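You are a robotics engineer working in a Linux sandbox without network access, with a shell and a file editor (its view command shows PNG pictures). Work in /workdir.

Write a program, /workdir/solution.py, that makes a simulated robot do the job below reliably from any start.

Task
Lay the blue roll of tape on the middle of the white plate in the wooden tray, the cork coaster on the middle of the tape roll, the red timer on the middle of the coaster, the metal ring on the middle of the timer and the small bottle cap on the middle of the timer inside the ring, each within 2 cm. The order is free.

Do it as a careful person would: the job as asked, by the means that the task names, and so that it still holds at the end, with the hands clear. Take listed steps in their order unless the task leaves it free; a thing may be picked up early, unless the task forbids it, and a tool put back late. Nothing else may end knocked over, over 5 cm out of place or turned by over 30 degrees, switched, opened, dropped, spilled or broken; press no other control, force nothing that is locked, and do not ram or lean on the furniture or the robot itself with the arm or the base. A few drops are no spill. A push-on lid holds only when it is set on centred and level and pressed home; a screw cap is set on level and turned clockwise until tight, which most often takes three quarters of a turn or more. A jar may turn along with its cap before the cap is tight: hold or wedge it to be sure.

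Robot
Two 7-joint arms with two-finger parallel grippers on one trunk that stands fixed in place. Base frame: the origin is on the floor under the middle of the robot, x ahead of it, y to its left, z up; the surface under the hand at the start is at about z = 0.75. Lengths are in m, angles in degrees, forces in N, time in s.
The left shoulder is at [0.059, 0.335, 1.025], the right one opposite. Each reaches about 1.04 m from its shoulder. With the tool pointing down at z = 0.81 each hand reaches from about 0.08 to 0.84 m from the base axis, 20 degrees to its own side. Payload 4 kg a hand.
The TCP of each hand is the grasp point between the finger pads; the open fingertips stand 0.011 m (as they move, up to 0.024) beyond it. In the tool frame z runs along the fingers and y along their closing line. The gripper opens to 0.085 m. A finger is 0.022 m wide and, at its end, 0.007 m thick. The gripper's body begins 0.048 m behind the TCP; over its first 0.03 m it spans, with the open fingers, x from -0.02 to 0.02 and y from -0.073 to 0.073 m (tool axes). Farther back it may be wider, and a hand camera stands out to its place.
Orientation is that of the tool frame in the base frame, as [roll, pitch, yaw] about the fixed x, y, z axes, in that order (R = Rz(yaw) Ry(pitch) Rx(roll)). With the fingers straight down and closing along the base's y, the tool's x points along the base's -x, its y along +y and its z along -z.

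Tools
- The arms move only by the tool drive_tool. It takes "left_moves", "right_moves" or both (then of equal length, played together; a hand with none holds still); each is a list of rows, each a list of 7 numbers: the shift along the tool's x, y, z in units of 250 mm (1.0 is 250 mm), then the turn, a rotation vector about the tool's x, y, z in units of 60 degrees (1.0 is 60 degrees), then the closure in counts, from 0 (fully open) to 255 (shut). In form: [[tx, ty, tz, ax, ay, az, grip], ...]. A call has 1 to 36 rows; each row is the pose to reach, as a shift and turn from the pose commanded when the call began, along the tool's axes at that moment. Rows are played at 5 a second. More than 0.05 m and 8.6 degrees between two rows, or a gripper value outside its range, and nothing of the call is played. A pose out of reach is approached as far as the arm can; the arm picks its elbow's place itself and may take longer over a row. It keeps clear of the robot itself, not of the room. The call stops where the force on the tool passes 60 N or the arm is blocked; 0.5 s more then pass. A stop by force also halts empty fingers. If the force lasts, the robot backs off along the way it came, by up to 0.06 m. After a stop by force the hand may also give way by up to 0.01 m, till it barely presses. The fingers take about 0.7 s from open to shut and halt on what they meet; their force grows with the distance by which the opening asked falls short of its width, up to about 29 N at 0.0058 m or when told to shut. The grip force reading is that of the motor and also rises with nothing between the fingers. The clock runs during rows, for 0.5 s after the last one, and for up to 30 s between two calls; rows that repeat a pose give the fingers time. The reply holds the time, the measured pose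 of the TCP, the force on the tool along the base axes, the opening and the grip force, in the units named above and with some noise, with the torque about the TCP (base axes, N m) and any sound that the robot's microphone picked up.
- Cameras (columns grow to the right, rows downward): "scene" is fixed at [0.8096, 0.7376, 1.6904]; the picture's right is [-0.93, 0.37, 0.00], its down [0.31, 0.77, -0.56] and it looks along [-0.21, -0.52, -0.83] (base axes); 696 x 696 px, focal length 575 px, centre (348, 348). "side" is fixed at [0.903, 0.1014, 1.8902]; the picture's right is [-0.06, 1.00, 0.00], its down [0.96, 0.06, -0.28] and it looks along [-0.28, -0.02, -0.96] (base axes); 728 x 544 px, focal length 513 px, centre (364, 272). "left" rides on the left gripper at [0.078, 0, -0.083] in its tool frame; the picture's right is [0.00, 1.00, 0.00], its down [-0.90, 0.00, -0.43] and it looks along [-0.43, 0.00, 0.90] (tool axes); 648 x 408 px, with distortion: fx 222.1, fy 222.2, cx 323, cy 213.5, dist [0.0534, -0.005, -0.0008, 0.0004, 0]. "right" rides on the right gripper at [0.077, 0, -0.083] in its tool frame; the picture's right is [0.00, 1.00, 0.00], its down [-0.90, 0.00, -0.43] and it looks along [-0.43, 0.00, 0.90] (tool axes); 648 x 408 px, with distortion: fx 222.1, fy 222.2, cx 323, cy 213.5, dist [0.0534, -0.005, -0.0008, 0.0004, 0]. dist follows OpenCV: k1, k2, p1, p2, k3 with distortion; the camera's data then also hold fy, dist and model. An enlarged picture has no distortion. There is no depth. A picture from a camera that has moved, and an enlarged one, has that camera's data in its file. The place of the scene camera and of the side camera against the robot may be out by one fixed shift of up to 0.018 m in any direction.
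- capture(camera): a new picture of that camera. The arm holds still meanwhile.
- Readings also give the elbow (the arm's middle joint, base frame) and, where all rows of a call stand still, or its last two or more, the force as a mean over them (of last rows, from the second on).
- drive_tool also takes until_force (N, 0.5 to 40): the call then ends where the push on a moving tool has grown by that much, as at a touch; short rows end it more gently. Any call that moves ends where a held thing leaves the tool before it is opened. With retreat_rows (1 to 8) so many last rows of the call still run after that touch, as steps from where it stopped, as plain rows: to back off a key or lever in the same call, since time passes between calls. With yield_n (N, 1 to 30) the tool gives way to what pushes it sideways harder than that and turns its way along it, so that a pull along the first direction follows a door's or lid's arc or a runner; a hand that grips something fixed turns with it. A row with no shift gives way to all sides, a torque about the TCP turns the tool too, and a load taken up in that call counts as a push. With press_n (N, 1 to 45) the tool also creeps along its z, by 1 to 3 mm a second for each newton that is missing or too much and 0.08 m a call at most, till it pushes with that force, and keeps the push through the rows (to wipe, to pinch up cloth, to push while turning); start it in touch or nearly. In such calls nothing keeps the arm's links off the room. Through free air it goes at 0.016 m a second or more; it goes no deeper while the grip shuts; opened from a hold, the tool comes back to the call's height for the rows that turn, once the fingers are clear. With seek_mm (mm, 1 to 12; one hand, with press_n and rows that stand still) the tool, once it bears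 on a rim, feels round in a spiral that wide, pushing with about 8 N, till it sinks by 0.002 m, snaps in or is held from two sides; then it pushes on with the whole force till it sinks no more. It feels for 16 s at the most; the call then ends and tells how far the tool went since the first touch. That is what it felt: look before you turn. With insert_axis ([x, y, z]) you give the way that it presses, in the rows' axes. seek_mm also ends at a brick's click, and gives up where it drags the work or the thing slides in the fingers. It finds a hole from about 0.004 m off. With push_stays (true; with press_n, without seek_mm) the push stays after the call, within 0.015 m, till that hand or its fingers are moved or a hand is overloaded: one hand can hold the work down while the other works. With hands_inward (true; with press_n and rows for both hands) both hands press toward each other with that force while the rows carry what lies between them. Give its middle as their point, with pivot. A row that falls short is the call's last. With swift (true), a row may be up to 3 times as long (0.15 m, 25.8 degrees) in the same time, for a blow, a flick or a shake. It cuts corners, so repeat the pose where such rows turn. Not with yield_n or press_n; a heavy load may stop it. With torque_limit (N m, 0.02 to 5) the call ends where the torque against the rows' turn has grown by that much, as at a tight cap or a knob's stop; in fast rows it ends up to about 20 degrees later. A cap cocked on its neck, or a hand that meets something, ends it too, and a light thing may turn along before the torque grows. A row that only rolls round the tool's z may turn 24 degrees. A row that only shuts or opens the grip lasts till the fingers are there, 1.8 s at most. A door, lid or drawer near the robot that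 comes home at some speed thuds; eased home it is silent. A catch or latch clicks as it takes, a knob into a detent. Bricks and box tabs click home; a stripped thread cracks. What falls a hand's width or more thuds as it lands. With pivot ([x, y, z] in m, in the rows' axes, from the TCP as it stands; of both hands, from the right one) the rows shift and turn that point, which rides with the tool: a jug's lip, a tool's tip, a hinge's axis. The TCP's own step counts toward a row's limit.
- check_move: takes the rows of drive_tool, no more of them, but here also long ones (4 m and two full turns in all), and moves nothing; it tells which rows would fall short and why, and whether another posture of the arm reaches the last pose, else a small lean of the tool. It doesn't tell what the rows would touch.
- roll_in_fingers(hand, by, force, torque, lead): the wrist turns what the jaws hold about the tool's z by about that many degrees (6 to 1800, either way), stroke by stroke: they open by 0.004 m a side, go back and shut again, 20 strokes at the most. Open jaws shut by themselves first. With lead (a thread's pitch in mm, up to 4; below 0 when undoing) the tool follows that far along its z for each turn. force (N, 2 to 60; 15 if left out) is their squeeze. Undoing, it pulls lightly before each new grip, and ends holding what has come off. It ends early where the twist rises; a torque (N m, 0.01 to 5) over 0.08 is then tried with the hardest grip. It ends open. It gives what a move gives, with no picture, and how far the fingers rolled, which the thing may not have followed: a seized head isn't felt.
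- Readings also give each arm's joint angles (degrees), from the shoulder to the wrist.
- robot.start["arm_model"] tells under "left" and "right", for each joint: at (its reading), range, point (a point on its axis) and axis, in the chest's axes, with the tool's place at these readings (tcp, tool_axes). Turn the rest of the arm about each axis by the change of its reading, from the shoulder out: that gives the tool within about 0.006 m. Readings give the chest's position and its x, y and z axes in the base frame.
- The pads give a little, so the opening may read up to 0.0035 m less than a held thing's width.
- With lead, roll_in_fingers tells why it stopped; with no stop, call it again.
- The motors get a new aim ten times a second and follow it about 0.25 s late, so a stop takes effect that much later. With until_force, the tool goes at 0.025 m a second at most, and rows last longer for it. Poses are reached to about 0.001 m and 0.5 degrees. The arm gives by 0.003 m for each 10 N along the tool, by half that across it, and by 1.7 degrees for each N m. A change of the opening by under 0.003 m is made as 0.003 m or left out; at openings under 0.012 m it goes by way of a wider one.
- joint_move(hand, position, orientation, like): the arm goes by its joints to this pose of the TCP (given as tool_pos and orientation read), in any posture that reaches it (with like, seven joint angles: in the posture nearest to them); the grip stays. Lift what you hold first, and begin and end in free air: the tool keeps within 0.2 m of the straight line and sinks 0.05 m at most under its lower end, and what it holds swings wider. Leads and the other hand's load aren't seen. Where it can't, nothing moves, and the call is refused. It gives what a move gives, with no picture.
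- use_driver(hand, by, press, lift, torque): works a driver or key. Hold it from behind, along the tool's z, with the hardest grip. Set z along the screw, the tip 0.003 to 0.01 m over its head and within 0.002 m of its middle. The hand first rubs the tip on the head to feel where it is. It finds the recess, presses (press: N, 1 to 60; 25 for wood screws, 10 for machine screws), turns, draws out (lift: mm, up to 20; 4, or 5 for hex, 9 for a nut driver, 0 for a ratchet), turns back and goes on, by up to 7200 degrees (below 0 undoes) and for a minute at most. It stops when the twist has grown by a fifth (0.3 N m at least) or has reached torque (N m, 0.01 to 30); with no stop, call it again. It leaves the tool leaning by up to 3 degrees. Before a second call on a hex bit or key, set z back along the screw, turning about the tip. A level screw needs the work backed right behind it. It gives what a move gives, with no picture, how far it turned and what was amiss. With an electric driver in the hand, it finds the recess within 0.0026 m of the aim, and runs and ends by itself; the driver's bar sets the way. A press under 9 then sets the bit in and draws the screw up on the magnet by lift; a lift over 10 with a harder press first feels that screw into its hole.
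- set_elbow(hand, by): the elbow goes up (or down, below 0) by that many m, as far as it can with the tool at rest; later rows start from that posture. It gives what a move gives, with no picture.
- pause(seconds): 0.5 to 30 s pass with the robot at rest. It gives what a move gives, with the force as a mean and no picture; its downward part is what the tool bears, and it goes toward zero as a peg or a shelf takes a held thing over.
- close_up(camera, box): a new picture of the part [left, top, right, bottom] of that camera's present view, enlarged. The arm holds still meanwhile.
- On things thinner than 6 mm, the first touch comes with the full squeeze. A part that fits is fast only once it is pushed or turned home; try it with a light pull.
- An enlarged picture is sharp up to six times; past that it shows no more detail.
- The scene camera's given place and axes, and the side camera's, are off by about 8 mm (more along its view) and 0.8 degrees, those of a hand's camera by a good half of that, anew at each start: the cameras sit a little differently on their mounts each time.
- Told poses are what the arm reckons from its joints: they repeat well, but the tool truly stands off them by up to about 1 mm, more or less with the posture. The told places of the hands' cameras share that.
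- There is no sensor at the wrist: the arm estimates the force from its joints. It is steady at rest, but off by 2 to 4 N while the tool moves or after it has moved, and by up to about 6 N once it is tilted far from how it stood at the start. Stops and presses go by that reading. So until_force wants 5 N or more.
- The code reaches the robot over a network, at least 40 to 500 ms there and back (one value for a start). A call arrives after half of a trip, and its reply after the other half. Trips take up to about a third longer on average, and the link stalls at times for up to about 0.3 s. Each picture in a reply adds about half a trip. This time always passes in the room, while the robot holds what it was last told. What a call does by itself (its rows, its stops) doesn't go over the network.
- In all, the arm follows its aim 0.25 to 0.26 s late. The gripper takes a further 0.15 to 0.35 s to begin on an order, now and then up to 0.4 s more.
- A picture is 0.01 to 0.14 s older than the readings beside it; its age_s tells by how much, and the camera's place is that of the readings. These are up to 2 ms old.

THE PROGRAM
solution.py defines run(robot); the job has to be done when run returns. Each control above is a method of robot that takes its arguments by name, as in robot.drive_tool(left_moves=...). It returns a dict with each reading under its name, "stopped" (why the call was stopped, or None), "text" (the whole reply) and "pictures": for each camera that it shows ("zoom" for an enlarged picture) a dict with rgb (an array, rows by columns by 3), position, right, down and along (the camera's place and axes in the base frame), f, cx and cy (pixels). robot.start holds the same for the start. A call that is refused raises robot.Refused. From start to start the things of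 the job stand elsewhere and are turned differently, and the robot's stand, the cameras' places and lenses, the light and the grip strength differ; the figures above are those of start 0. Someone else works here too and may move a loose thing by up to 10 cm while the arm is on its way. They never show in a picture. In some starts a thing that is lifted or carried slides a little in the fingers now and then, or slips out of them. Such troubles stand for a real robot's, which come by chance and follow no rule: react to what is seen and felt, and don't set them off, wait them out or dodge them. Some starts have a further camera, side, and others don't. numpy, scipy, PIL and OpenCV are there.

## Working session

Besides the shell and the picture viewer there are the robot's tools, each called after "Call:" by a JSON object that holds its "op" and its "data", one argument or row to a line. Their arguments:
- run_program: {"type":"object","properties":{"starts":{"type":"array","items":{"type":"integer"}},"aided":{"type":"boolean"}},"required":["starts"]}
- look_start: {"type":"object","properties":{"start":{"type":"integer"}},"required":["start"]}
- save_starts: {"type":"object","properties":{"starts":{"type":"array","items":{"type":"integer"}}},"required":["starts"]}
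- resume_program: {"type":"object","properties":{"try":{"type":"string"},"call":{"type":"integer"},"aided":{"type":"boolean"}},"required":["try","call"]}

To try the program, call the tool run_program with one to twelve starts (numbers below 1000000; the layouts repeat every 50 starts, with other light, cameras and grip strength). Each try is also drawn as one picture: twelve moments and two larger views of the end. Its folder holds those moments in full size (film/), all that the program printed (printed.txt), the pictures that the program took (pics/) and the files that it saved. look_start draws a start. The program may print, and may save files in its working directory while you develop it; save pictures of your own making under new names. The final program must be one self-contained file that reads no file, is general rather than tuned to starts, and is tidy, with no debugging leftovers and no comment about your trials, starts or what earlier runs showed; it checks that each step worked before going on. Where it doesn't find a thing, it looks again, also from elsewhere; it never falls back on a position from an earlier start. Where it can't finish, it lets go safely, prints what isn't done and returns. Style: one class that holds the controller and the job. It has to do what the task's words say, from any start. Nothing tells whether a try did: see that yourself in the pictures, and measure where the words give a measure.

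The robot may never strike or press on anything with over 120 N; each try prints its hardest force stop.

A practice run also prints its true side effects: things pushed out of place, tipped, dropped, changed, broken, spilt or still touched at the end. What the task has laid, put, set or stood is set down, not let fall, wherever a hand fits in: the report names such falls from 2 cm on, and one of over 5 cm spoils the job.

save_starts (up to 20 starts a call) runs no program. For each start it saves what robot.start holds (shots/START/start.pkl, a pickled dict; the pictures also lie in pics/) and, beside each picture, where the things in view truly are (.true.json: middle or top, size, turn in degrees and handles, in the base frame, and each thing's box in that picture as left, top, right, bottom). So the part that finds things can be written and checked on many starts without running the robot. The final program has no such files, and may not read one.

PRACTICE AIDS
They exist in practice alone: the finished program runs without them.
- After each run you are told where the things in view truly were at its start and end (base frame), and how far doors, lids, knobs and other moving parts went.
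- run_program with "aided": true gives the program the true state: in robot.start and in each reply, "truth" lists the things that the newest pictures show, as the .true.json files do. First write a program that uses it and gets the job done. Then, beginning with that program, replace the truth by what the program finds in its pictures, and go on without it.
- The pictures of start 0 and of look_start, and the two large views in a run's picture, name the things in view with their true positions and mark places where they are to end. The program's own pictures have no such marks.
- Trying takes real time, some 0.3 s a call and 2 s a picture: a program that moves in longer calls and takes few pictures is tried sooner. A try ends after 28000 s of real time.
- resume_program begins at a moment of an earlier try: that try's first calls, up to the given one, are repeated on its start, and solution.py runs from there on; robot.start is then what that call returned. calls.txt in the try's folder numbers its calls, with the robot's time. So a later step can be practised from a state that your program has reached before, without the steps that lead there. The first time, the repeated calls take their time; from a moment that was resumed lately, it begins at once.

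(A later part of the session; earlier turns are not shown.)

```bash
cd /workdir && sed -n 1,480p solution.py
```

```text
"""Stacks the tape roll, coaster, timer, cap and ring on the middle of the plate in the tray.

Every thing is round, so it is found by matching its outline in the pictures of the hand
cameras, which are first calibrated on the plate. One hand carries the tape, timer, cap and
ring. The coaster is wider than a gripper opens, so both hands pinch it between the backs of
their fingers. The stack is looked over after every step, and what isn't right is done again.
A thing that has slipped is sought from several sides and stood on the table, however it fell.

A thing's place ("spot") is the middle of its underside, in the base frame.
"""
from collections import namedtuple
from contextlib import suppress
from itertools import product

import cv2
import numpy as np
from scipy.optimize import least_squares
from scipy.spatial.transform import Rotation

UP = np.array([0.0, 0.0, 1.0])
TOLERANCE = 0.02
TABLE = 0.75
TABLE_MIDDLE = np.array([0.6, 0.0, TABLE])
TABLE_SPAN = np.array([0.4, 0.8])
TRAY_HALF, TRAY_WALL = np.array([0.155, 0.23]), 0.012
TRAY_FLOOR, TRAY_RIM, TRAY_TOP = TABLE + 0.009, TABLE + 0.046, TABLE + 0.062
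PLATE_FLOOR = 0.006

SIDES = {'left': 1, 'right': -1}
OPEN = 0.0853
WRIST = 0.3095                               # from the TCP back to the middle of the wrist
REACH = (0.29, 0.712)                        # from the shoulder to the middle of the wrist
CAMERA = np.array([0.078, 0.0, -0.083])      # in the tool frame
SIGHT = np.array([-0.259, 0.0, 0.966])       # a line of sight that passes clear of the fingers
READY_JOINTS = np.array([-28, 15, 0, 90, 0, 75, 0])
EASY_JOINTS = np.array([[-95, 0, -80, 0, -90, 0, -130], [95, 126, 80, 145, 90, 117, 130]])
TRAVEL_HEIGHT, LOOK_HEIGHT = TABLE + 0.2, TABLE + 0.17
HOVER = 0.1

# outline: (radius, height) of the level circles whose hull shows in the thing's tint, the main one first.
# depth: how far inward from that circle the tint must hold.
# slack: how far off the middle of its support the thing may lie before it is laid again.
Thing = namedtuple('Thing', 'radius height tint outline depth support slack')
THINGS = {
    'plate': Thing(0.100, 0.020, 'pale', [(0.100, 0.020)], 0.025, None, None),
    'tape': Thing(0.056, 0.025, 'blue', [(0.056, 0.025), (0.056, 0.0)], 0.009, 'plate', 0.009),
    'coaster': Thing(0.050, 0.006, 'tan', [(0.050, 0.006), (0.050, 0.003)], 0.022, 'tape', 0.009),
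    'timer': Thing(0.031, 0.0625, 'red', [(0.0305, 0.048), (0.0275, 0.057), (0.02, 0.0625)], 0.01, 'coaster', 0.01),
    'cap': Thing(0.016, 0.013, 'blue', [(0.0155, 0.012), (0.0155, 0.005)], 0.01, 'timer', 0.005),
    'ring': Thing(0.023, 0.028, 'rim', [(0.021, 0.028)], 0.003, 'timer', 0.009),
}
ORDER = list(THINGS)

# How a thing looks from any side. edges: (radius, height, 1 if on the outer wall, which way the end
# there faces) of the circles that show as edges, the outer wall's ends first; core: circles in the tint.
Look = namedtuple('Look', 'edges tint core')
LOOKS = {
    'tape': Look([(0.056, 0, 1, -1), (0.056, 0.025, 1, 1), (0.04, 0, 0, -1), (0.04, 0.025, 0, 1)],
                 'blue', [(0.048, 0), (0.048, 0.025)]),
    'timer': Look([(0.03, 0, 1, -1), (0.031, 0.048, 1, 1), (0.031, 0.034, 1, 0)], 'red', [(0.022, 0.057)]),
    'cap': Look([(0.016, 0, 1, -1), (0.016, 0.013, 1, 1)], 'blue', [(0.01, 0.0065)]),
    'ring': Look([(0.0225, 0, 1, -1), (0.0225, 0.028, 1, 1)], 'shine', [(0.0215, 0), (0.0215, 0.014), (0.0215, 0.028)]),
}

# width: between the pads; opening: on the way in and out; tip: the fingertips' height over the
# thing's underside; aside: of the TCP from the thing's axis; lean: the one liked best. The small
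# things are held leaning, which puts the camera straight over them.
Jaws = namedtuple('Jaws', 'width opening tip aside lean')
JAWS = {
    'tape': Jaws(0.018, 0.040, 0.004, 0.047, 10),
    'coaster': Jaws(OPEN, OPEN, -0.0004, 0.0996, 15),
    'timer': Jaws(0.062, OPEN, 0.010, 0.0, 10),
    'cap': Jaws(0.032, 0.056, 0.002, 0.0, 30),
    'ring': Jaws(0.046, 0.070, 0.005, 0.0, 30),
}
SPREAD, PINCH = 0.01, -0.0045                # of each hand from the coaster's edge
SLIDE_OPENING = 0.02

# hands: to which side of the thing each hand stands; pick, place: headings in degrees.
Grip = namedtuple('Grip', 'name hands width lean pick place')
# A grip on a thing that lies any way. way: along which the hand comes in; landing: the hand's lean
# and the TCP's offset from the thing's spot, at heading 0, for setting it down.
Clasp = namedtuple('Clasp', 'name hands width opening pose way landing')


class Setback(Exception):
    """A step didn't work out; the job goes on from what is seen next."""


# ---------------------------------------------------------------- geometry

def rays(count):
    angles = np.arange(count) * 2 * np.pi / count
    return np.column_stack([np.cos(angles), np.sin(angles), np.zeros(count)])


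def unit(vectors):
    return vectors / np.linalg.norm(vectors, axis=-1, keepdims=True)


def apart(a, b):
    """The level distance between two places."""
    return np.linalg.norm((a - b)[..., :2], axis=-1)


def at_height(spot, z):
    return np.array([spot[0], spot[1], z])


def stance(heading, lean):
    """Tool axes with the fingers down, leaning ahead along the heading, and the camera in front."""
    return Rotation.from_euler('yz', [-lean, heading], degrees=True).as_matrix() * [1, -1, -1]


def heading_of(axes):
    return np.degrees(np.arctan2(axes[0, 1], -axes[1, 1]))


def fingertip(width):
    """How far the fingertips stand beyond the TCP at this opening."""
    return np.interp(width, [0.0184, 0.0354, 0.0452, 0.0653, OPEN], [0.024, 0.0227, 0.0213, 0.0174, 0.0106])


def loft(front, back):
    """Points that fill the solid between two rectangles, each given as (x range, y range, z)."""
    ends = [list(product(np.linspace(*xs, 4), np.linspace(*ys, 4), [z])) for xs, ys, z in (front, back)]
    return np.vstack(np.linspace(*ends, 5))


def gripper_parts(width):
    """The convex parts of the fingers and the palm, in the tool frame."""
    tip, half = fingertip(width), width / 2
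    pad = loft(((-0.011, 0.011), (half, half + 0.007), tip), ((-0.012, 0.012), (half, half + 0.012), tip - 0.036))
    link = loft(((-0.015, 0.015), (half, half + 0.016), tip - 0.038),
                ((-0.02, 0.02), (0.008, 0.056 + 0.2 * width), -0.066))
    palm = loft(((-0.026, 0.026), (-0.03, 0.03), -0.056), ((-0.04, 0.04), (-0.04, 0.04), -0.085))
    return [pad, link, pad * [1, -1, 1], link * [1, -1, 1], palm]


def hand_points(width):
    """Points that fill the whole hand, in the tool frame."""
    boxes = [((-0.02, 0.02), (-0.073, 0.073), -0.048, -0.078), ((0.064, 0.1), (-0.014, 0.014), -0.076, -0.11),
             ((-0.065, -0.04), (-0.02, 0.02), -0.068, -0.12), ((-0.046, 0.046), (-0.046, 0.046), -0.09, -0.16)]
    return np.vstack(gripper_parts(width) + [loft((xs, ys, a), (xs, ys, b)) for xs, ys, a, b in boxes])


def solid(thing, spot):
    """Points around the thing standing at spot."""
    return np.vstack([spot + (thing.radius + 0.002) * rays(16) + z * UP for z in np.linspace(0, thing.height, 5)])


def wall_top(across):
    """The height of the tray's wall at this distance from its long middle line; the ends rise to handles."""
    return np.interp(np.abs(across), [0.08, TRAY_HALF[0] - TRAY_WALL], [TRAY_TOP, TRAY_RIM])


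def stack_level(name):
    """The height of the thing's underside on the stack."""
    support = THINGS[name].support
    return TRAY_FLOOR + PLATE_FLOOR if support == 'plate' else stack_level(support) + THINGS[support].height


def sag(name):
    """How far the thing may slide down in the fingers and still be set down as it hangs."""
    return np.clip(THINGS[name].height - JAWS[name].tip, 0.016, 0.032)


def half_height(thing, axis):
    """How far the thing reaches below or above its middle when its axis points that way."""
    return thing.radius * np.hypot(axis[0], axis[1]) + thing.height / 2 * abs(axis[2])


def hold(grip, spot, heading, gap=SPREAD):
    """The pose of each hand for a thing at spot. The gap counts only where two hands pinch it."""
    jaws, axes, ahead = JAWS[grip.name], stance(heading, grip.lean), stance(heading, 0)[:, 0]
    if len(grip.hands) == 2:
        behind, aside = np.interp(grip.lean, [0, 15], [0.011, 0.003]), jaws.aside + gap
    else:
        behind, aside = np.interp(grip.lean, [0, 40], [0.011, 0.003]), jaws.aside
    lowest_corner = spot - behind * ahead + jaws.tip * UP
    middle = lowest_corner + axes @ [0.011, 0, -fingertip(jaws.width)]
    return {hand: (middle - side * aside * axes[:, 1], axes) for hand, side in grip.hands.items()}


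def closing_lines(name, middle, axis):
    """Where the pads can meet a thing that lies any way: the point, the closing line and the width."""
    jaws, across = JAWS[name], Rotation.align_vectors([axis], [UP])[0].apply(rays(24))
    sides = (1, -1) if jaws.aside else (0,)
    lines = [(middle + side * jaws.aside * line, line, jaws.width) for line in across for side in sides]
    if not jaws.aside:
        lines += [(middle, line, THINGS[name].height) for line in (axis, -axis)]
    return [entry for entry in lines if abs(entry[1][2]) < 0.65]


def margin(body):
    """The room that points of the hand need, which grows from the fingertips back."""
    return 0.001 + 0.08 * (body[:, 2].max() - body[:, 2])


def lean_cost(lean):
    return ((lean - 13) / 42) ** 4


def best_landing(name, middle, axis, body):
    """How to set down a thing whose middle and axis are given in the tool frame: a cost and the landing.

    It has to end upright or settle so by itself; failing that, it is laid on its side for another go.
    """
    thing, options = THINGS[name], [(np.inf, None)]
    safe = 0.65 * np.degrees(np.arctan2(thing.radius, thing.height / 2))
    for lean in range(-40, 61, 5):
        axes = stance(0, lean)
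        upward = axes[2] @ axis
        tilt = np.degrees(np.arccos(np.clip(upward if name in ('timer', 'cap') else abs(upward), -1, 1)))
        offset = half_height(thing, axes @ axis) * UP - axes @ middle
        if (offset[2] + body @ axes[2] > margin(body)).all():
            if tilt < safe or abs(tilt - 90) < 8:
                options.append(((3 * (tilt / safe) ** 1.5 if tilt < safe else 9) + lean_cost(lean), (lean, offset)))
    return min(options, key=lambda option: option[0])


def course(start, end, arch):
    """The poses of the hands as a function of the share of the way; two hands turn about their middle."""
    middles = [np.mean([poses[hand][0] for hand in end], axis=0) for poses in (start, end)]

    def poses_at(share):
        poses = {}
        for hand in end:
            (p0, axes0), (p1, axes1) = start[hand], end[hand]
            turn = Rotation.from_matrix(axes0.T @ axes1).as_rotvec()
            axes = axes0 @ Rotation.from_rotvec(share * turn).as_matrix()
            offset = (1 - share) * (p0 - middles[0]) @ axes0 + share * (p1 - middles[1]) @ axes1
            middle = (1 - share) * middles[0] + share * middles[1] + 4 * share * (1 - share) * arch * UP
            poses[hand] = middle + axes @ offset, axes
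        return poses
    return poses_at


def difference(pose, other):
    """The shift (m) and the turn (degrees) from one pose to another, along the first one's axes."""
    return (other[0] - pose[0]) @ pose[1], Rotation.from_matrix(pose[1].T @ other[1]).as_rotvec(degrees=True)


# ---------------------------------------------------------------- vision

# Colour measures, scaled so that a thing lies above 1 and stands out from its ground by 1 or more.
TINTS = {
    'blue': lambda r, g, b: (b - r) / (r + g + b + 30) / 0.15,
    'red': lambda r, g, b: ((r - g) / (r + g + b + 30) - 0.12) / 0.12,
    'tan': lambda r, g, b: np.log1p(np.maximum(np.minimum(r, 1.45 * g) - 0.75 * b, 0) / 25) / 0.5,
    'pale': lambda r, g, b: np.log1p(b / 20) / 0.5,
    'rim': lambda r, g, b: np.log1p(np.minimum(np.minimum(r, g), b) / 10) / 0.2,
    'shine': lambda r, g, b: (4 * np.minimum(np.minimum(r, g), b) - 2 * np.maximum(r, b)) / g.mean() - 1.2,
}


def project(view, points):
    """The pixel columns and rows of points; those beside or behind the camera fall off the picture."""
    local = (points - view['position']) @ view['axes']
    depth = np.maximum(local[..., 2], 0.4 * np.sqrt(local[..., 0] ** 2 + local[..., 1] ** 2) + 1e-6)
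    x, y = local[..., 0] / depth, local[..., 1] / depth
    k1, k2, p1, p2, k3 = view.get('dist', np.zeros(5))
    r2 = x * x + y * y
    gain = 1 + r2 * (k1 + r2 * (k2 + r2 * k3))
    x, y = x * gain + 2 * p1 * x * y + p2 * (r2 + 2 * x * x), y * gain + p1 * (r2 + 2 * y * y) + 2 * p2 * x * y
    return view['cx'] - 0.5 + view['f'] * x, view['cy'] - 0.5 + view.get('fy', view['f']) * y


def silhouette(view, points):
    """Which pixels the convex solid around these points covers."""
    corners = cv2.convexHull(np.column_stack(project(view, points)).astype(np.int32))
    return cv2.fillConvexPoly(np.zeros(view['rgb'].shape[:2], np.uint8), corners, 1) > 0


def tinted(view, tint, z):
    """The view with an image of the tint, blanked where the view's known solids hide the height z."""
    image = TINTS[tint](*cv2.split(cv2.GaussianBlur(view['rgb'].astype(np.float32), (0, 0), 0.6)))
    for part in view['hidden']:
        over = part[part[:, 2] > z - 0.005]
        if len(over):
            image[silhouette(view, over)] = np.nan
    return dict(view, image=image)


def sample(view, points):
    """What a tinted view shows at a 2-D array of points; NaN where they are hidden or out of view."""
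    columns, rows = project(view, points)
    return cv2.remap(view['image'], columns.astype(np.float32), rows.astype(np.float32),
                     cv2.INTER_LINEAR, borderValue=np.nan)


def level_grid(centre, counts, step):
    xs, ys = (np.arange(-count, count + 1) * step for count in counts)
    return centre + np.stack(np.broadcast_arrays(xs[:, None], ys, 0), axis=-1)


def scan(view, thing, centre, span):
    """The best match of the thing's outline within span of centre, at that level: its score and spot."""
    view = tinted(view, thing.tint, centre[2] + thing.outline[0][1])
    step, band = (0.001, 0.003) if thing.tint == 'rim' else (0.002, max(0.004, thing.radius ** 2))
    counts, pad = (np.ones(2) * span / step).astype(int), int((thing.radius + band) / step) + 2
    grid = level_grid(centre, counts + pad, step)
    layers = [(radius, sample(view, grid + height * UP)) for radius, height in thing.outline]

    def along(ray, offset):
        shifts = [(pad + np.round(ray * (radius + offset) / step).astype(int), layer) for radius, layer in layers]
        return [layer[i:i + 2 * counts[0] + 1, j:j + 2 * counts[1] + 1] for (i, j, _), layer in shifts]

    total = seen = 0
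    for ray in rays(24):
        inside, outside = along(ray, -band)[0], np.min(along(ray, band), axis=0)
        if thing.tint == 'rim':
            rim = along(ray, 0)[0]
            contrast = (np.clip(rim - inside, -1, 1) + np.clip(rim - outside, -0.3, 1)) / 2
        else:
            contrast = np.clip(np.minimum(inside, along(ray, -thing.depth)[0]) - np.maximum(outside, 0), 0, 1)
        total, seen = total + np.nan_to_num(contrast), seen + np.isfinite(contrast)
    score = cv2.GaussianBlur(total / np.maximum(seen, 14), (0, 0), 0.7)
    best = np.unravel_index(score.argmax(), score.shape)
    return score[best], grid[pad:, pad:][best]


def trace(view, thing, spot, reach):
    """Seeks the thing's edge across the outline that it would have at spot.

    Gives, for each ray in view, the expected point, the ray, how far out the edge lies and whether it is clear.
    """
    ways, step = rays(90), 0.0003
    radii, heights = np.array(thing.outline).T
    sight = spot - view['position']
    outermost = np.argmax(((ways @ sight)[:, None] + radii) / -(sight[2] + heights), axis=1)
    expected = spot + ways * radii[outermost, None] + UP * heights[outermost, None]
    lag = int(max(1.5 * np.linalg.norm(sight) / view['f'], 0.0012) / step)
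    offsets = np.arange(-int(reach / step) - lag, int(reach / step) + lag + 1) * step
    profile = sample(view, expected[:, None] + ways[:, None] * offsets[:, None])
    seen = np.isfinite(profile).all(axis=1)
    inner, middle, outer = profile[seen, :-2 * lag], profile[seen, lag:-lag], profile[seen, 2 * lag:]
    response = middle - (inner + outer) / 2 if thing.tint == 'rim' else (inner - outer) * (inner > 0)
    strength = response.max(axis=1)
    weight = np.maximum(response - 0.7 * strength[:, None], 1e-9)
    weight *= np.abs(np.arange(weight.shape[1]) - response.argmax(axis=1)[:, None]) <= lag
    return expected[seen], ways[seen], weight @ offsets[lag:-lag] / weight.sum(axis=1), strength > 0.4


def fit(view, thing, spot):
    """Fits the outline to the edge near spot.

    Gives the better spot, the share of the outline that fits, the error in its radius and the edge's points.
    """
    view = tinted(view, thing.tint, spot[2] + thing.outline[0][1])
    spot, grown = spot.copy(), 0.0
    for reach in (0.006, 0.004, 0.002):
        sized = thing._replace(outline=[(radius + grown, height) for radius, height in thing.outline])
        points, ways, offsets, clear = trace(view, sized, spot, reach)
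        slopes, change = ways + UP, np.zeros(3)
        for limit in np.linspace(1.5 * reach, reach / 2, 6):
            weight = clear * np.maximum(1 - ((offsets - slopes @ change) / limit) ** 2, 0) ** 2
            change = np.linalg.solve(slopes.T * weight @ slopes + np.diag([0.1, 0.1, 5]), slopes.T * weight @ offsets)
        spot[:2] += change[:2]
        grown += change[2]
    good = weight > 0
    return spot, good.sum() / max(len(good), 45), grown, (points + ways * offsets[:, None])[good]


def hanging_spot(view, name, spot):
    """Where a held thing that may have slid down from spot is, by the size of its outline."""
    thing = THINGS[name]
    matches = [scan(view, thing, spot - sunk * UP, 0.012) for sunk in np.arange(0, sag(name), 0.005)]
    spot, _, grown, _ = fit(view, thing, max(matches, key=lambda match: match[0])[1])
    radius, height = thing.outline[0]
    return spot - (spot + height * UP - view['position']) * grown / (radius + grown)


def edge_field(view, lines):
    """An image of a tinted view's edges: along each, a unit vector at twice the angle across it.

    With lines, thin pale lines count as well.
    """
    shade = cv2.GaussianBlur(np.log(view['rgb'].astype(np.float32) + 12), (0, 0), 0.7)
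    field = ((cv2.Sobel(shade, -1, 1, 0) + 1j * cv2.Sobel(shade, -1, 0, 1)) ** 2).sum(axis=2)
    field /= cv2.dilate(np.abs(field), np.ones((5, 5))) + 0.06
    if lines:
        xx, yy, xy = (cv2.Sobel(shade.min(axis=2), -1, *order) for order in ((2, 0), (0, 2), (1, 1)))
        bend = yy - xx - 2j * xy
        field = 0.63 * (field + bend / (np.abs(bend) + 1e-6) * np.clip(-2 * (xx + yy) - 0.2, 0, 1))
    return np.dstack([field.real, field.imag]) + 0 * view['image'][..., None]


def likeness(view, field, name, middles, axes):
    """For many guesses at how a thing lies: how well its edges match the view's, and how well its tint does."""
    thing, look, ways = THINGS[name], LOOKS[name], rays(16)
    sight = unit(view['position'] - middles)
    side = unit(np.cross(axes, sight))
    frames = np.stack([np.cross(side, axes), side, axes], axis=1)
    spots = (middles - thing.height / 2 * axes)[:, None]
    facing = frames @ sight[..., None]

    radius, height = look.edges[1][:2]
    flanks = np.array([(0, y, z) for y in (-radius, radius) for z in np.array([1, 3, 5]) * height / 6])
    points = spots + np.vstack([r * ways + h * UP for r, h, _, _ in look.edges] + [flanks]) @ frames
    steps = np.vstack([r * np.cross(UP, ways) * np.pi / 8 for r, *_ in look.edges] + [[height / 3 * UP] * 6]) @ frames
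    shown = [np.maximum(wall * facing[:, 0] * ways[:, 0], end * facing[:, 2]) > 0 for _, _, wall, end in look.edges]
    across, down = np.subtract(project(view, points + 0.1 * steps), project(view, points))
    weight = np.hypot(across, down) * np.hstack(shown + [np.ones((len(middles), 6))])
    angle, seen = 2 * np.arctan2(down, across), sample(dict(view, image=field), points)
    match = -weight * (seen[..., 0] * np.cos(angle) + seen[..., 1] * np.sin(angle))
    edges = np.nansum(match, axis=1) / np.maximum((weight * np.isfinite(match)).sum(axis=1), 0.7 * weight.sum(axis=1))

    core = spots + np.vstack([r * rays(12) + h * UP for r, h in look.core]) @ frames
    topmost = np.exp(4 * (core[..., 2] - spots[..., 2]) / thing.radius)
    return edges, np.average(np.nan_to_num(np.clip(sample(view, core), 0, 1)), axis=1, weights=topmost)


def seek(views, name, near, span, possible):
    """The best match in tinted views of a thing that lies any way within span of near: its score, middle and axis.

    Breeds guesses from the best ones so far, with ever less scatter and on ever sharper edges.
    """
    fields, chance = [edge_field(view, name == 'ring') for view in views], np.random.default_rng(0)
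    middles = near + chance.uniform(-1, 1, (int(max(np.prod(span) / 6e-9, 40000)), 3)) * span
    axes = unit(chance.normal(size=middles.shape))
    chosen = np.r_[0, np.flatnonzero(possible(name, middles, axes))[:150000]]
    middles, axes = middles[chosen], axes[chosen]
    for scatter, kept in zip(np.geomspace(0.005, 0.0004, 12), np.geomspace(len(middles) / 60 + 20, 20, 12).astype(int)):
        blur = max(scatter / 0.002, 0.5)
        softened = [(dict(view, image=cv2.dilate(np.nan_to_num(view['image']), None, iterations=round(blur + 0.1))),
                     cv2.GaussianBlur(field, (0, 0), blur) * float(np.hypot(1, blur)))
                    for view, field in zip(views, fields)]
        edges, tint = np.hstack([
            np.mean([likeness(*images, name, middles[k:k + 4000], axes[k:k + 4000]) for images in softened], axis=0)
            for k in range(0, len(middles), 4000)])
        scores = (edges + 0.2) * np.minimum(2.5 * tint, 1) * possible(name, middles, axes) - 0.2
        parents = np.tile(np.argsort(-scores)[:kept], 10)
        shifts, turns = chance.normal(size=(2, len(parents), 3)) * scatter * (np.arange(len(parents)) >= kept)[:, None]
        middles, axes = middles[parents] + shifts, unit(axes[parents] + turns / THINGS[name].radius)
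    return scores.max(), middles[0], axes[0]


def fit_tray(view, plate):
    """The middle and the axes of the tray around the plate."""
    edges = [(side * TRAY_HALF[k] * np.eye(3)[k] + along * TRAY_HALF[1 - k] * np.eye(3)[1 - k], side * np.eye(3)[k])
             for k, side, along in product((0, 1), (-1, 1), np.linspace(-0.95, 0.95, 12))]
    feet, outward = np.array(edges).transpose(1, 0, 2)
    tops = feet + (wall_top(feet[:, 0]) - TABLE)[:, None] * UP
    view, middle, yaw = tinted(view, 'tan', TRAY_RIM), at_height(plate, TABLE), 0
    coarse, fine = (15, 0.008, 0.008, np.arange(-90, 90, 3)), (6, 0.0015, 0.003, np.linspace(-3, 3, 13))
    for count, step, band, turns in (coarse, fine):
        middles, matches = level_grid(middle, (count, count), step).reshape(-1, 1, 3), []
        for turn in yaw + turns:
            axes = Rotation.from_euler('z', turn, degrees=True).as_matrix()
            inside, *outside = (sample(view, middles + (edge + sign * band * outward) @ axes.T)
                                for edge, sign in ((tops, -1), (tops, 1), (feet, 1)))
            score = np.nansum(np.clip(inside - np.minimum(*outside), 0, 1), axis=1) - apart(middles[:, 0], plate) / 0.02
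            matches.append((score.max(), turn, middles[score.argmax(), 0]))
        _, yaw, middle = max(matches, key=lambda match: match[0])
    return middle, Rotation.from_euler('z', yaw, degrees=True).as_matrix()


def fit_mount(sightings, plate):
    """How a camera sits off its told place (shift and turn, in its own axes), from views of the plate's rim.

    Gives that, the plate's spot and how far the rim's points are left off on average.
    """
    radius, height = THINGS['plate'].outline[0]
    likely = np.array([0.004, 0.004, 0.008, 0.008, 0.008, 0.008])

    def residuals(x):
        parts = [x[:6] / likely]
        for view, points in sightings:
            sights = (points - view['position']) @ view['axes']
            eye, axes = mounted(view, x[:6])
            ways = sights @ axes.T
            rim = eye + ways * ((plate[2] + height - eye[2]) / ways[:, 2:])
            parts.append((apart(rim[:, :2], x[6:]) - radius) / 0.002)
        return np.concatenate(parts)

    result = least_squares(residuals, np.r_[np.zeros(6), plate[:2]], x_scale=0.005)
    return result.x[:6], at_height(result.x[6:], plate[2]), 0.002 * np.abs(result.fun[6:]).mean()
```

Call:
{"op": "run_program", "data": {
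  "starts": [40,41,42,43,44,45,46,47,48,49],
  "aided": false
}}

```text
start 40: the program ran to its end; ended at 445 s after 221 calls; force stops 0; side effects: none; picture: runs/030_start40/film.png
truly, at the start (base frame, m): masking tape middle [0.463, 0.338, 0.762], turned -6.0 degrees; side plate top [0.68, -0.112, 0.765], turned -90.0 degrees; coaster middle [0.354, -0.185, 0.753], turned 148.0 degrees; kitchen timer middle [0.55, -0.493, 0.767], turned 64.0 degrees; coaster top [0.354, -0.185, 0.756], turned 148.0 degrees; napkin ring middle [0.44, 0.006, 0.764], turned -178.0 degrees; dial middle [0.55, -0.493, 0.798], turned to 0.0 degrees (shut 0.0, open 355.0); lid middle [0.72, 0.238, 0.756], turned -90.0 degrees; side plate middle [0.68, -0.112, 0.769], turned -90.0 degrees; wooden tray middle [0.68, -0.112, 0.781], turned -90.0 degrees; marker pen middle [0.767, -0.503, 0.759], turned -110.0 degrees
truly, at the end (base frame, m): masking tape middle [0.68, -0.112, 0.778], turned -74.0 degrees; side plate top [0.68, -0.112, 0.765], turned -90.0 degrees; coaster middle [0.679, -0.115, 0.793], turned 167.0 degrees; kitchen timer middle [0.679, -0.115, 0.813], turned 101.0 degrees; coaster top [0.679, -0.115, 0.796], turned 167.0 degrees; napkin ring middle [0.679, -0.115, 0.872], turned -172.0 degrees; dial middle [0.679, -0.115, 0.844], turned to 0.0 degrees (shut 0.0, open 355.0); lid middle [0.678, -0.115, 0.865], turned -88.0 degrees; marker pen middle [0.767, -0.503, 0.759], turned -110.0 degrees
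truly, parts that move: dial turns from 0 (shut) to 355 (open) degrees: 0 at the start, 0 to 0.1 on the way, 0 at the end; box end flap turns from 0 (shut) to 90 (open) degrees: 0 at the start, 0 to 0 on the way, 0 at the end
Setback: the cap is not in the fingers
The stack is complete.

start 41: the program ran to its end; ended at 1585 s after 901 calls; force stops 0; side effects: water bottle/cap on the floor; picture: runs/030_start41/film.png
truly, at the start (base frame, m): masking tape middle [0.674, 0.404, 0.762], turned 8.0 degrees; side plate top [0.625, -0.05, 0.765], turned -90.0 degrees; coaster middle [0.347, -0.185, 0.753], turned -111.0 degrees; kitchen timer middle [0.577, -0.561, 0.767], turned 14.0 degrees; coaster top [0.347, -0.185, 0.756], turned -111.0 degrees; napkin ring middle [0.403, 0.001, 0.764], turned 31.0 degrees; dial middle [0.577, -0.561, 0.798], turned to 0.0 degrees (shut 0.0, open 355.0); lid middle [0.665, 0.3, 0.756], turned -90.0 degrees; side plate middle [0.625, -0.05, 0.769], turned -90.0 degrees; wooden tray middle [0.625, -0.05, 0.781], turned -90.0 degrees; marker pen middle [0.767, -0.553, 0.759], turned -110.0 degrees; marker cap middle [0.816, -0.569, 0.758], turned -110.0 degrees
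truly, at the end (base frame, m): masking tape middle [0.624, -0.051, 0.778], turned -44.0 degrees; side plate top [0.625, -0.05, 0.765], turned -90.0 degrees; coaster middle [0.623, -0.051, 0.793], turned -128.0 degrees; kitchen timer middle [0.623, -0.05, 0.813], turned 69.0 degrees; coaster top [0.623, -0.051, 0.796], turned -128.0 degrees; napkin ring middle [0.403, 0.001, 0.764], turned 31.0 degrees; dial middle [0.623, -0.05, 0.844], turned to 0.0 degrees (shut 0.0, open 355.0); lid middle [0.083, 1.373, 0.016], turned 144.0 degrees; marker pen middle [0.767, -0.553, 0.759], turned -110.0 degrees
truly, parts that move: dial turns from 0 (shut) to 355 (open) degrees: 0 at the start, 0 to 0 on the way, 0 at the end; box end flap turns from 0 (shut) to 90 (open) degrees: 0 at the start, 0 to 0 on the way, 0 at the end; tuck tab turns from 0 (shut) to 80 (open) degrees: 3.1 at the start, 3.1 to 3.1 on the way, 3.1 at the end
Setback: the tape is not in the fingers
Setback: the cap is not in the fingers
Setback: the cap is not in the fingers
Setback: the cap was not found
Setback: the cap is not in the fingers
Setback: the cap was not found
Setback: the cap is not in the fingers
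Setback: the cap was not found
Setback: the cap was not found
Not done: cap, ring

start 42: the program ran to its end; ended at 329 s after 162 calls; force stops 0; side effects: none; picture: runs/030_start42/film.png
truly, at the start (base frame, m): masking tape middle [0.617, 0.571, 0.762], turned -55.0 degrees; side plate top [0.73, 0.122, 0.765], turned -90.0 degrees; coaster middle [0.467, 0.091, 0.753], turned -80.0 degrees; kitchen timer middle [0.726, -0.261, 0.767], turned -2.0 degrees; coaster top [0.467, 0.091, 0.756], turned -80.0 degrees; napkin ring middle [0.405, 0.249, 0.764], turned 1.0 degrees; dial middle [0.726, -0.261, 0.798], turned to 0.0 degrees (shut 0.0, open 355.0); lid middle [0.77, 0.472, 0.756], turned -90.0 degrees; side plate middle [0.73, 0.122, 0.769], turned -90.0 degrees; wooden tray middle [0.73, 0.122, 0.781], turned -90.0 degrees
truly, at the end (base frame, m): masking tape middle [0.729, 0.122, 0.778], turned -81.0 degrees; side plate top [0.73, 0.122, 0.765], turned -90.0 degrees; coaster middle [0.729, 0.122, 0.793], turned -82.0 degrees; kitchen timer middle [0.728, 0.122, 0.813], turned 26.0 degrees; coaster top [0.729, 0.122, 0.796], turned -82.0 degrees; napkin ring middle [0.728, 0.121, 0.872], turned 57.0 degrees; dial middle [0.728, 0.122, 0.844], turned to 0.3 degrees (shut 0.0, open 355.0); lid middle [0.727, 0.122, 0.865], turned -119.0 degrees
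truly, parts that move: dial turns from 0 (shut) to 355 (open) degrees: 0 at the start, 0 to 0.3 on the way, 0.3 at the end; box end flap turns from 0 (shut) to 90 (open) degrees: 0 at the start, 0 to 0 on the way, 0 at the end
The stack is complete.

start 43: the program ran to its end; ended at 504 s after 248 calls; force stops 0; side effects: none; picture: runs/030_start43/film.png
truly, at the start (base frame, m): masking tape middle [0.421, 0.331, 0.762], turned -85.0 degrees; side plate top [0.73, -0.169, 0.765], turned -90.0 degrees; coaster middle [0.425, -0.505, 0.753], turned -38.0 degrees; kitchen timer middle [0.523, -0.358, 0.767], turned -161.0 degrees; coaster top [0.425, -0.505, 0.756], turned -38.0 degrees; napkin ring middle [0.409, -0.103, 0.764], turned -143.0 degrees; dial middle [0.523, -0.358, 0.798], turned to 0.0 degrees (shut 0.0, open 355.0); lid middle [0.77, 0.181, 0.756], turned -90.0 degrees; side plate middle [0.73, -0.169, 0.769], turned -90.0 degrees; wooden tray middle [0.73, -0.169, 0.781], turned -90.0 degrees; marker pen middle [0.817, -0.553, 0.759], turned -110.0 degrees
truly, at the end (base frame, m): masking tape middle [0.73, -0.17, 0.778], turned -178.0 degrees; side plate top [0.73, -0.169, 0.765], turned -90.0 degrees; coaster middle [0.73, -0.17, 0.793], turned -45.0 degrees; kitchen timer middle [0.731, -0.169, 0.813], turned -144.0 degrees; coaster top [0.73, -0.17, 0.796], turned -45.0 degrees; napkin ring middle [0.731, -0.169, 0.872], turned -118.0 degrees; dial middle [0.731, -0.169, 0.844], turned to 0.0 degrees (shut 0.0, open 355.0); lid middle [0.732, -0.169, 0.865], turned -116.0 degrees
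truly, parts that move: dial turns from 0 (shut) to 355 (open) degrees: 0 at the start, 0 to 0 on the way, 0 at the end; box end flap turns from 0 (shut) to 90 (open) degrees: 0 at the start, 0 to 0 on the way, 0 at the end
The stack is complete.

start 44: the program ran to its end; ended at 370 s after 174 calls; force stops 0; side effects: none; picture: runs/030_start44/film.png
truly, at the start (base frame, m): masking tape middle [0.556, 0.473, 0.762], turned 83.0 degrees; side plate top [0.78, -0.1, 0.765], turned -90.0 degrees; coaster middle [0.536, -0.439, 0.753], turned -113.0 degrees; kitchen timer middle [0.682, -0.416, 0.767], turned 131.0 degrees; coaster top [0.536, -0.439, 0.756], turned -113.0 degrees; napkin ring middle [0.539, 0.36, 0.764], turned 11.0 degrees; dial middle [0.682, -0.416, 0.798], turned to 0.0 degrees (shut 0.0, open 355.0); lid middle [0.82, 0.25, 0.756], turned -90.0 degrees
truly, at the end (base frame, m): masking tape middle [0.781, -0.099, 0.778], turned 32.0 degrees; side plate top [0.78, -0.1, 0.765], turned -90.0 degrees; coaster middle [0.782, -0.1, 0.793], turned -104.0 degrees; kitchen timer middle [0.782, -0.1, 0.813], turned 140.0 degrees; coaster top [0.782, -0.1, 0.796], turned -104.0 degrees; napkin ring middle [0.782, -0.1, 0.872], turned 7.0 degrees; dial middle [0.782, -0.1, 0.844], turned to 0.0 degrees (shut 0.0, open 355.0); lid middle [0.782, -0.1, 0.865], turned -114.0 degrees
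truly, parts that move: dial turns from 0 (shut) to 355 (open) degrees: 0 at the start, 0 to 0 on the way, 0 at the end; box end flap turns from 0 (shut) to 90 (open) degrees: 0 at the start, 0 to 0 on the way, 0 at the end
The stack is complete.

start 45: the program ran to its end; ended at 298 s after 159 calls; force stops 0; side effects: none; picture: runs/030_start45/film.png
truly, at the start (base frame, m): masking tape middle [0.416, 0.6, 0.762], turned -166.0 degrees; side plate top [0.68, 0.063, 0.765], turned -90.0 degrees; coaster middle [0.429, 0.008, 0.753], turned 30.0 degrees; kitchen timer middle [0.373, -0.16, 0.767], turned 97.0 degrees; coaster top [0.429, 0.008, 0.756], turned 30.0 degrees; napkin ring middle [0.471, 0.147, 0.764], turned 9.0 degrees; dial middle [0.373, -0.16, 0.798], turned to 0.0 degrees (shut 0.0, open 355.0); lid middle [0.72, 0.413, 0.756], turned -90.0 degrees; side plate middle [0.68, 0.063, 0.769], turned -90.0 degrees; wooden tray middle [0.68, 0.063, 0.781], turned -90.0 degrees; artificial rose bunch middle [0.956, 0.019, 0.879], turned -90.0 degrees
truly, at the end (base frame, m): masking tape middle [0.681, 0.064, 0.778], turned 134.0 degrees; side plate top [0.68, 0.063, 0.765], turned -90.0 degrees; coaster middle [0.681, 0.064, 0.793], turned -6.0 degrees; kitchen timer middle [0.678, 0.062, 0.813], turned 164.0 degrees; coaster top [0.681, 0.064, 0.796], turned -6.0 degrees; napkin ring middle [0.678, 0.062, 0.872], turned -20.0 degrees; dial middle [0.678, 0.062, 0.844], turned to 0.1 degrees (shut 0.0, open 355.0); lid middle [0.678, 0.063, 0.865], turned -122.0 degrees; marker pen middle [0.767, -0.503, 0.759], turned -110.0 degrees
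truly, parts that move: dial turns from 0 (shut) to 355 (open) degrees: 0 at the start, 0 to 0.1 on the way, 0.1 at the end; box end flap turns from 0 (shut) to 90 (open) degrees: 0 at the start, 0 to 0 on the way, 0 at the end
The stack is complete.

start 46: the program ran to its end; ended at 324 s after 163 calls; force stops 0; side effects: none; picture: runs/030_start46/film.png
truly, at the start (base frame, m): masking tape middle [0.534, 0.52, 0.762], turned -101.0 degrees; side plate top [0.68, 0.049, 0.765], turned -90.0 degrees; coaster middle [0.433, -0.269, 0.753], turned -54.0 degrees; kitchen timer middle [0.739, -0.355, 0.767], turned 168.0 degrees; coaster top [0.433, -0.269, 0.756], turned -54.0 degrees; napkin ring middle [0.379, 0.382, 0.764], turned 124.0 degrees; dial middle [0.739, -0.355, 0.798], turned to 0.0 degrees (shut 0.0, open 355.0); lid middle [0.72, 0.399, 0.756], turned -90.0 degrees; side plate middle [0.68, 0.049, 0.769], turned -90.0 degrees; wooden tray middle [0.68, 0.049, 0.781], turned -90.0 degrees
truly, at the end (base frame, m): masking tape middle [0.68, 0.048, 0.778], turned -147.0 degrees; side plate top [0.68, 0.049, 0.765], turned -90.0 degrees; coaster middle [0.679, 0.048, 0.793], turned -46.0 degrees; kitchen timer middle [0.678, 0.047, 0.813], turned -158.0 degrees; coaster top [0.679, 0.048, 0.796], turned -46.0 degrees; napkin ring middle [0.678, 0.047, 0.872], turned 166.0 degrees; dial middle [0.678, 0.047, 0.844], turned to 0.3 degrees (shut 0.0, open 355.0); lid middle [0.678, 0.047, 0.865], turned -121.0 degrees; marker pen middle [0.767, -0.503, 0.759], turned -110.0 degrees
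truly, parts that move: dial turns from 0 (shut) to 355 (open) degrees: 0 at the start, 0 to 0.3 on the way, 0.3 at the end; tuck tab turns from 0 (shut) to 80 (open) degrees: 3.1 at the start, 3.1 to 3.1 on the way, 3.1 at the end; box end flap turns from 0 (shut) to 90 (open) degrees: 0 at the start, 0 to 0 on the way, 0 at the end
The stack is complete.

start 47: the program ran to its end; ended at 416 s after 202 calls; force stops 0; side effects: none; picture: runs/030_start47/film.png
truly, at the start (base frame, m): masking tape middle [0.561, 0.405, 0.762], turned 40.0 degrees; side plate top [0.73, -0.151, 0.765], turned -90.0 degrees; coaster middle [0.413, -0.443, 0.753], turned -116.0 degrees; kitchen timer middle [0.558, -0.469, 0.767], turned -9.0 degrees; coaster top [0.413, -0.443, 0.756], turned -116.0 degrees; napkin ring middle [0.473, -0.125, 0.764], turned 85.0 degrees; dial middle [0.558, -0.469, 0.798], turned to 0.0 degrees (shut 0.0, open 355.0); lid middle [0.77, 0.199, 0.756], turned -90.0 degrees; side plate middle [0.73, -0.151, 0.769], turned -90.0 degrees; wooden tray middle [0.73, -0.151, 0.781], turned -90.0 degrees
truly, at the end (base frame, m): masking tape middle [0.729, -0.15, 0.778], turned 11.0 degrees; side plate top [0.73, -0.151, 0.765], turned -90.0 degrees; coaster middle [0.728, -0.15, 0.793], turned -109.0 degrees; kitchen timer middle [0.729, -0.15, 0.813], turned 23.0 degrees; coaster top [0.728, -0.15, 0.796], turned -109.0 degrees; napkin ring middle [0.728, -0.152, 0.872], turned 103.0 degrees; dial middle [0.729, -0.15, 0.844], turned to 0.3 degrees (shut 0.0, open 355.0); lid middle [0.73, -0.15, 0.865], turned -115.0 degrees
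truly, parts that move: dial turns from 0 (shut) to 355 (open) degrees: 0 at the start, 0 to 0.3 on the way, 0.3 at the end; box end flap turns from 0 (shut) to 90 (open) degrees: 0 at the start, 0 to 0 on the way, 0 at the end
The stack is complete.

start 48: the program ran to its end; ended at 352 s after 164 calls; force stops 0; side effects: none; picture: runs/030_start48/film.png
truly, at the start (base frame, m): masking tape middle [0.825, 0.652, 0.762], turned -6.0 degrees; side plate top [0.78, 0.113, 0.765], turned -90.0 degrees; coaster middle [0.487, -0.179, 0.753], turned 112.0 degrees; kitchen timer middle [0.592, -0.388, 0.767], turned -56.0 degrees; coaster top [0.487, -0.179, 0.756], turned 112.0 degrees; napkin ring middle [0.568, 0.364, 0.764], turned -25.0 degrees; dial middle [0.592, -0.388, 0.798], turned to 0.0 degrees (shut 0.0, open 355.0); lid middle [0.82, 0.463, 0.756], turned -90.0 degrees
truly, at the end (base frame, m): masking tape middle [0.781, 0.113, 0.778], turned -61.0 degrees; side plate top [0.78, 0.113, 0.765], turned -90.0 degrees; coaster middle [0.781, 0.114, 0.793], turned 95.0 degrees; kitchen timer middle [0.78, 0.112, 0.813], turned -16.0 degrees; coaster top [0.781, 0.114, 0.796], turned 95.0 degrees; napkin ring middle [0.78, 0.112, 0.872], turned -46.0 degrees; dial middle [0.78, 0.112, 0.844], turned to 0.0 degrees (shut 0.0, open 355.0); lid middle [0.78, 0.113, 0.865], turned -117.0 degrees
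truly, parts that move: dial turns from 0 (shut) to 355 (open) degrees: 0 at the start, 0 to 0 on the way, 0 at the end; box end flap turns from 0 (shut) to 90 (open) degrees: 0 at the start, 0 to 0 on the way, 0 at the end
The stack is complete.

start 49: the program ran to its end; ended at 315 s after 164 calls; force stops 0; side effects: none; picture: runs/030_start49/film.png
truly, at the start (base frame, m): masking tape middle [0.506, 0.422, 0.762], turned 140.0 degrees; side plate top [0.68, -0.137, 0.765], turned -90.0 degrees; coaster middle [0.379, -0.223, 0.753], turned -44.0 degrees; kitchen timer middle [0.455, -0.492, 0.767], turned 22.0 degrees; coaster top [0.379, -0.223, 0.756], turned -44.0 degrees; napkin ring middle [0.409, -0.074, 0.764], turned 80.0 degrees; dial middle [0.455, -0.492, 0.798], turned to 0.0 degrees (shut 0.0, open 355.0); lid middle [0.72, 0.213, 0.756], turned -90.0 degrees; side plate middle [0.68, -0.137, 0.769], turned -90.0 degrees; marker pen middle [0.767, -0.503, 0.759], turned -110.0 degrees; wooden tray middle [0.68, -0.137, 0.781], turned -90.0 degrees; marker cap middle [0.816, -0.519, 0.758], turned -110.0 degrees
truly, at the end (base frame, m): masking tape middle [0.681, -0.136, 0.778], turned 89.0 degrees; side plate top [0.68, -0.137, 0.765], turned -90.0 degrees; coaster middle [0.681, -0.137, 0.793], turned -74.0 degrees; kitchen timer middle [0.682, -0.136, 0.813], turned 61.0 degrees; coaster top [0.681, -0.137, 0.796], turned -74.0 degrees; napkin ring middle [0.682, -0.136, 0.872], turned 105.0 degrees; dial middle [0.682, -0.136, 0.844], turned to 1.0 degrees (shut 0.0, open 355.0); lid middle [0.682, -0.136, 0.865], turned -118.0 degrees; marker pen middle [0.767, -0.503, 0.759], turned -110.0 degrees
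truly, parts that move: dial turns from 0 (shut) to 355 (open) degrees: 0 at the start, 0 to 1.1 on the way, 1 at the end; box end flap turns from 0 (shut) to 90 (open) degrees: 0 at the start, 0 to 0 on the way, 0 at the end
The stack is complete.
```

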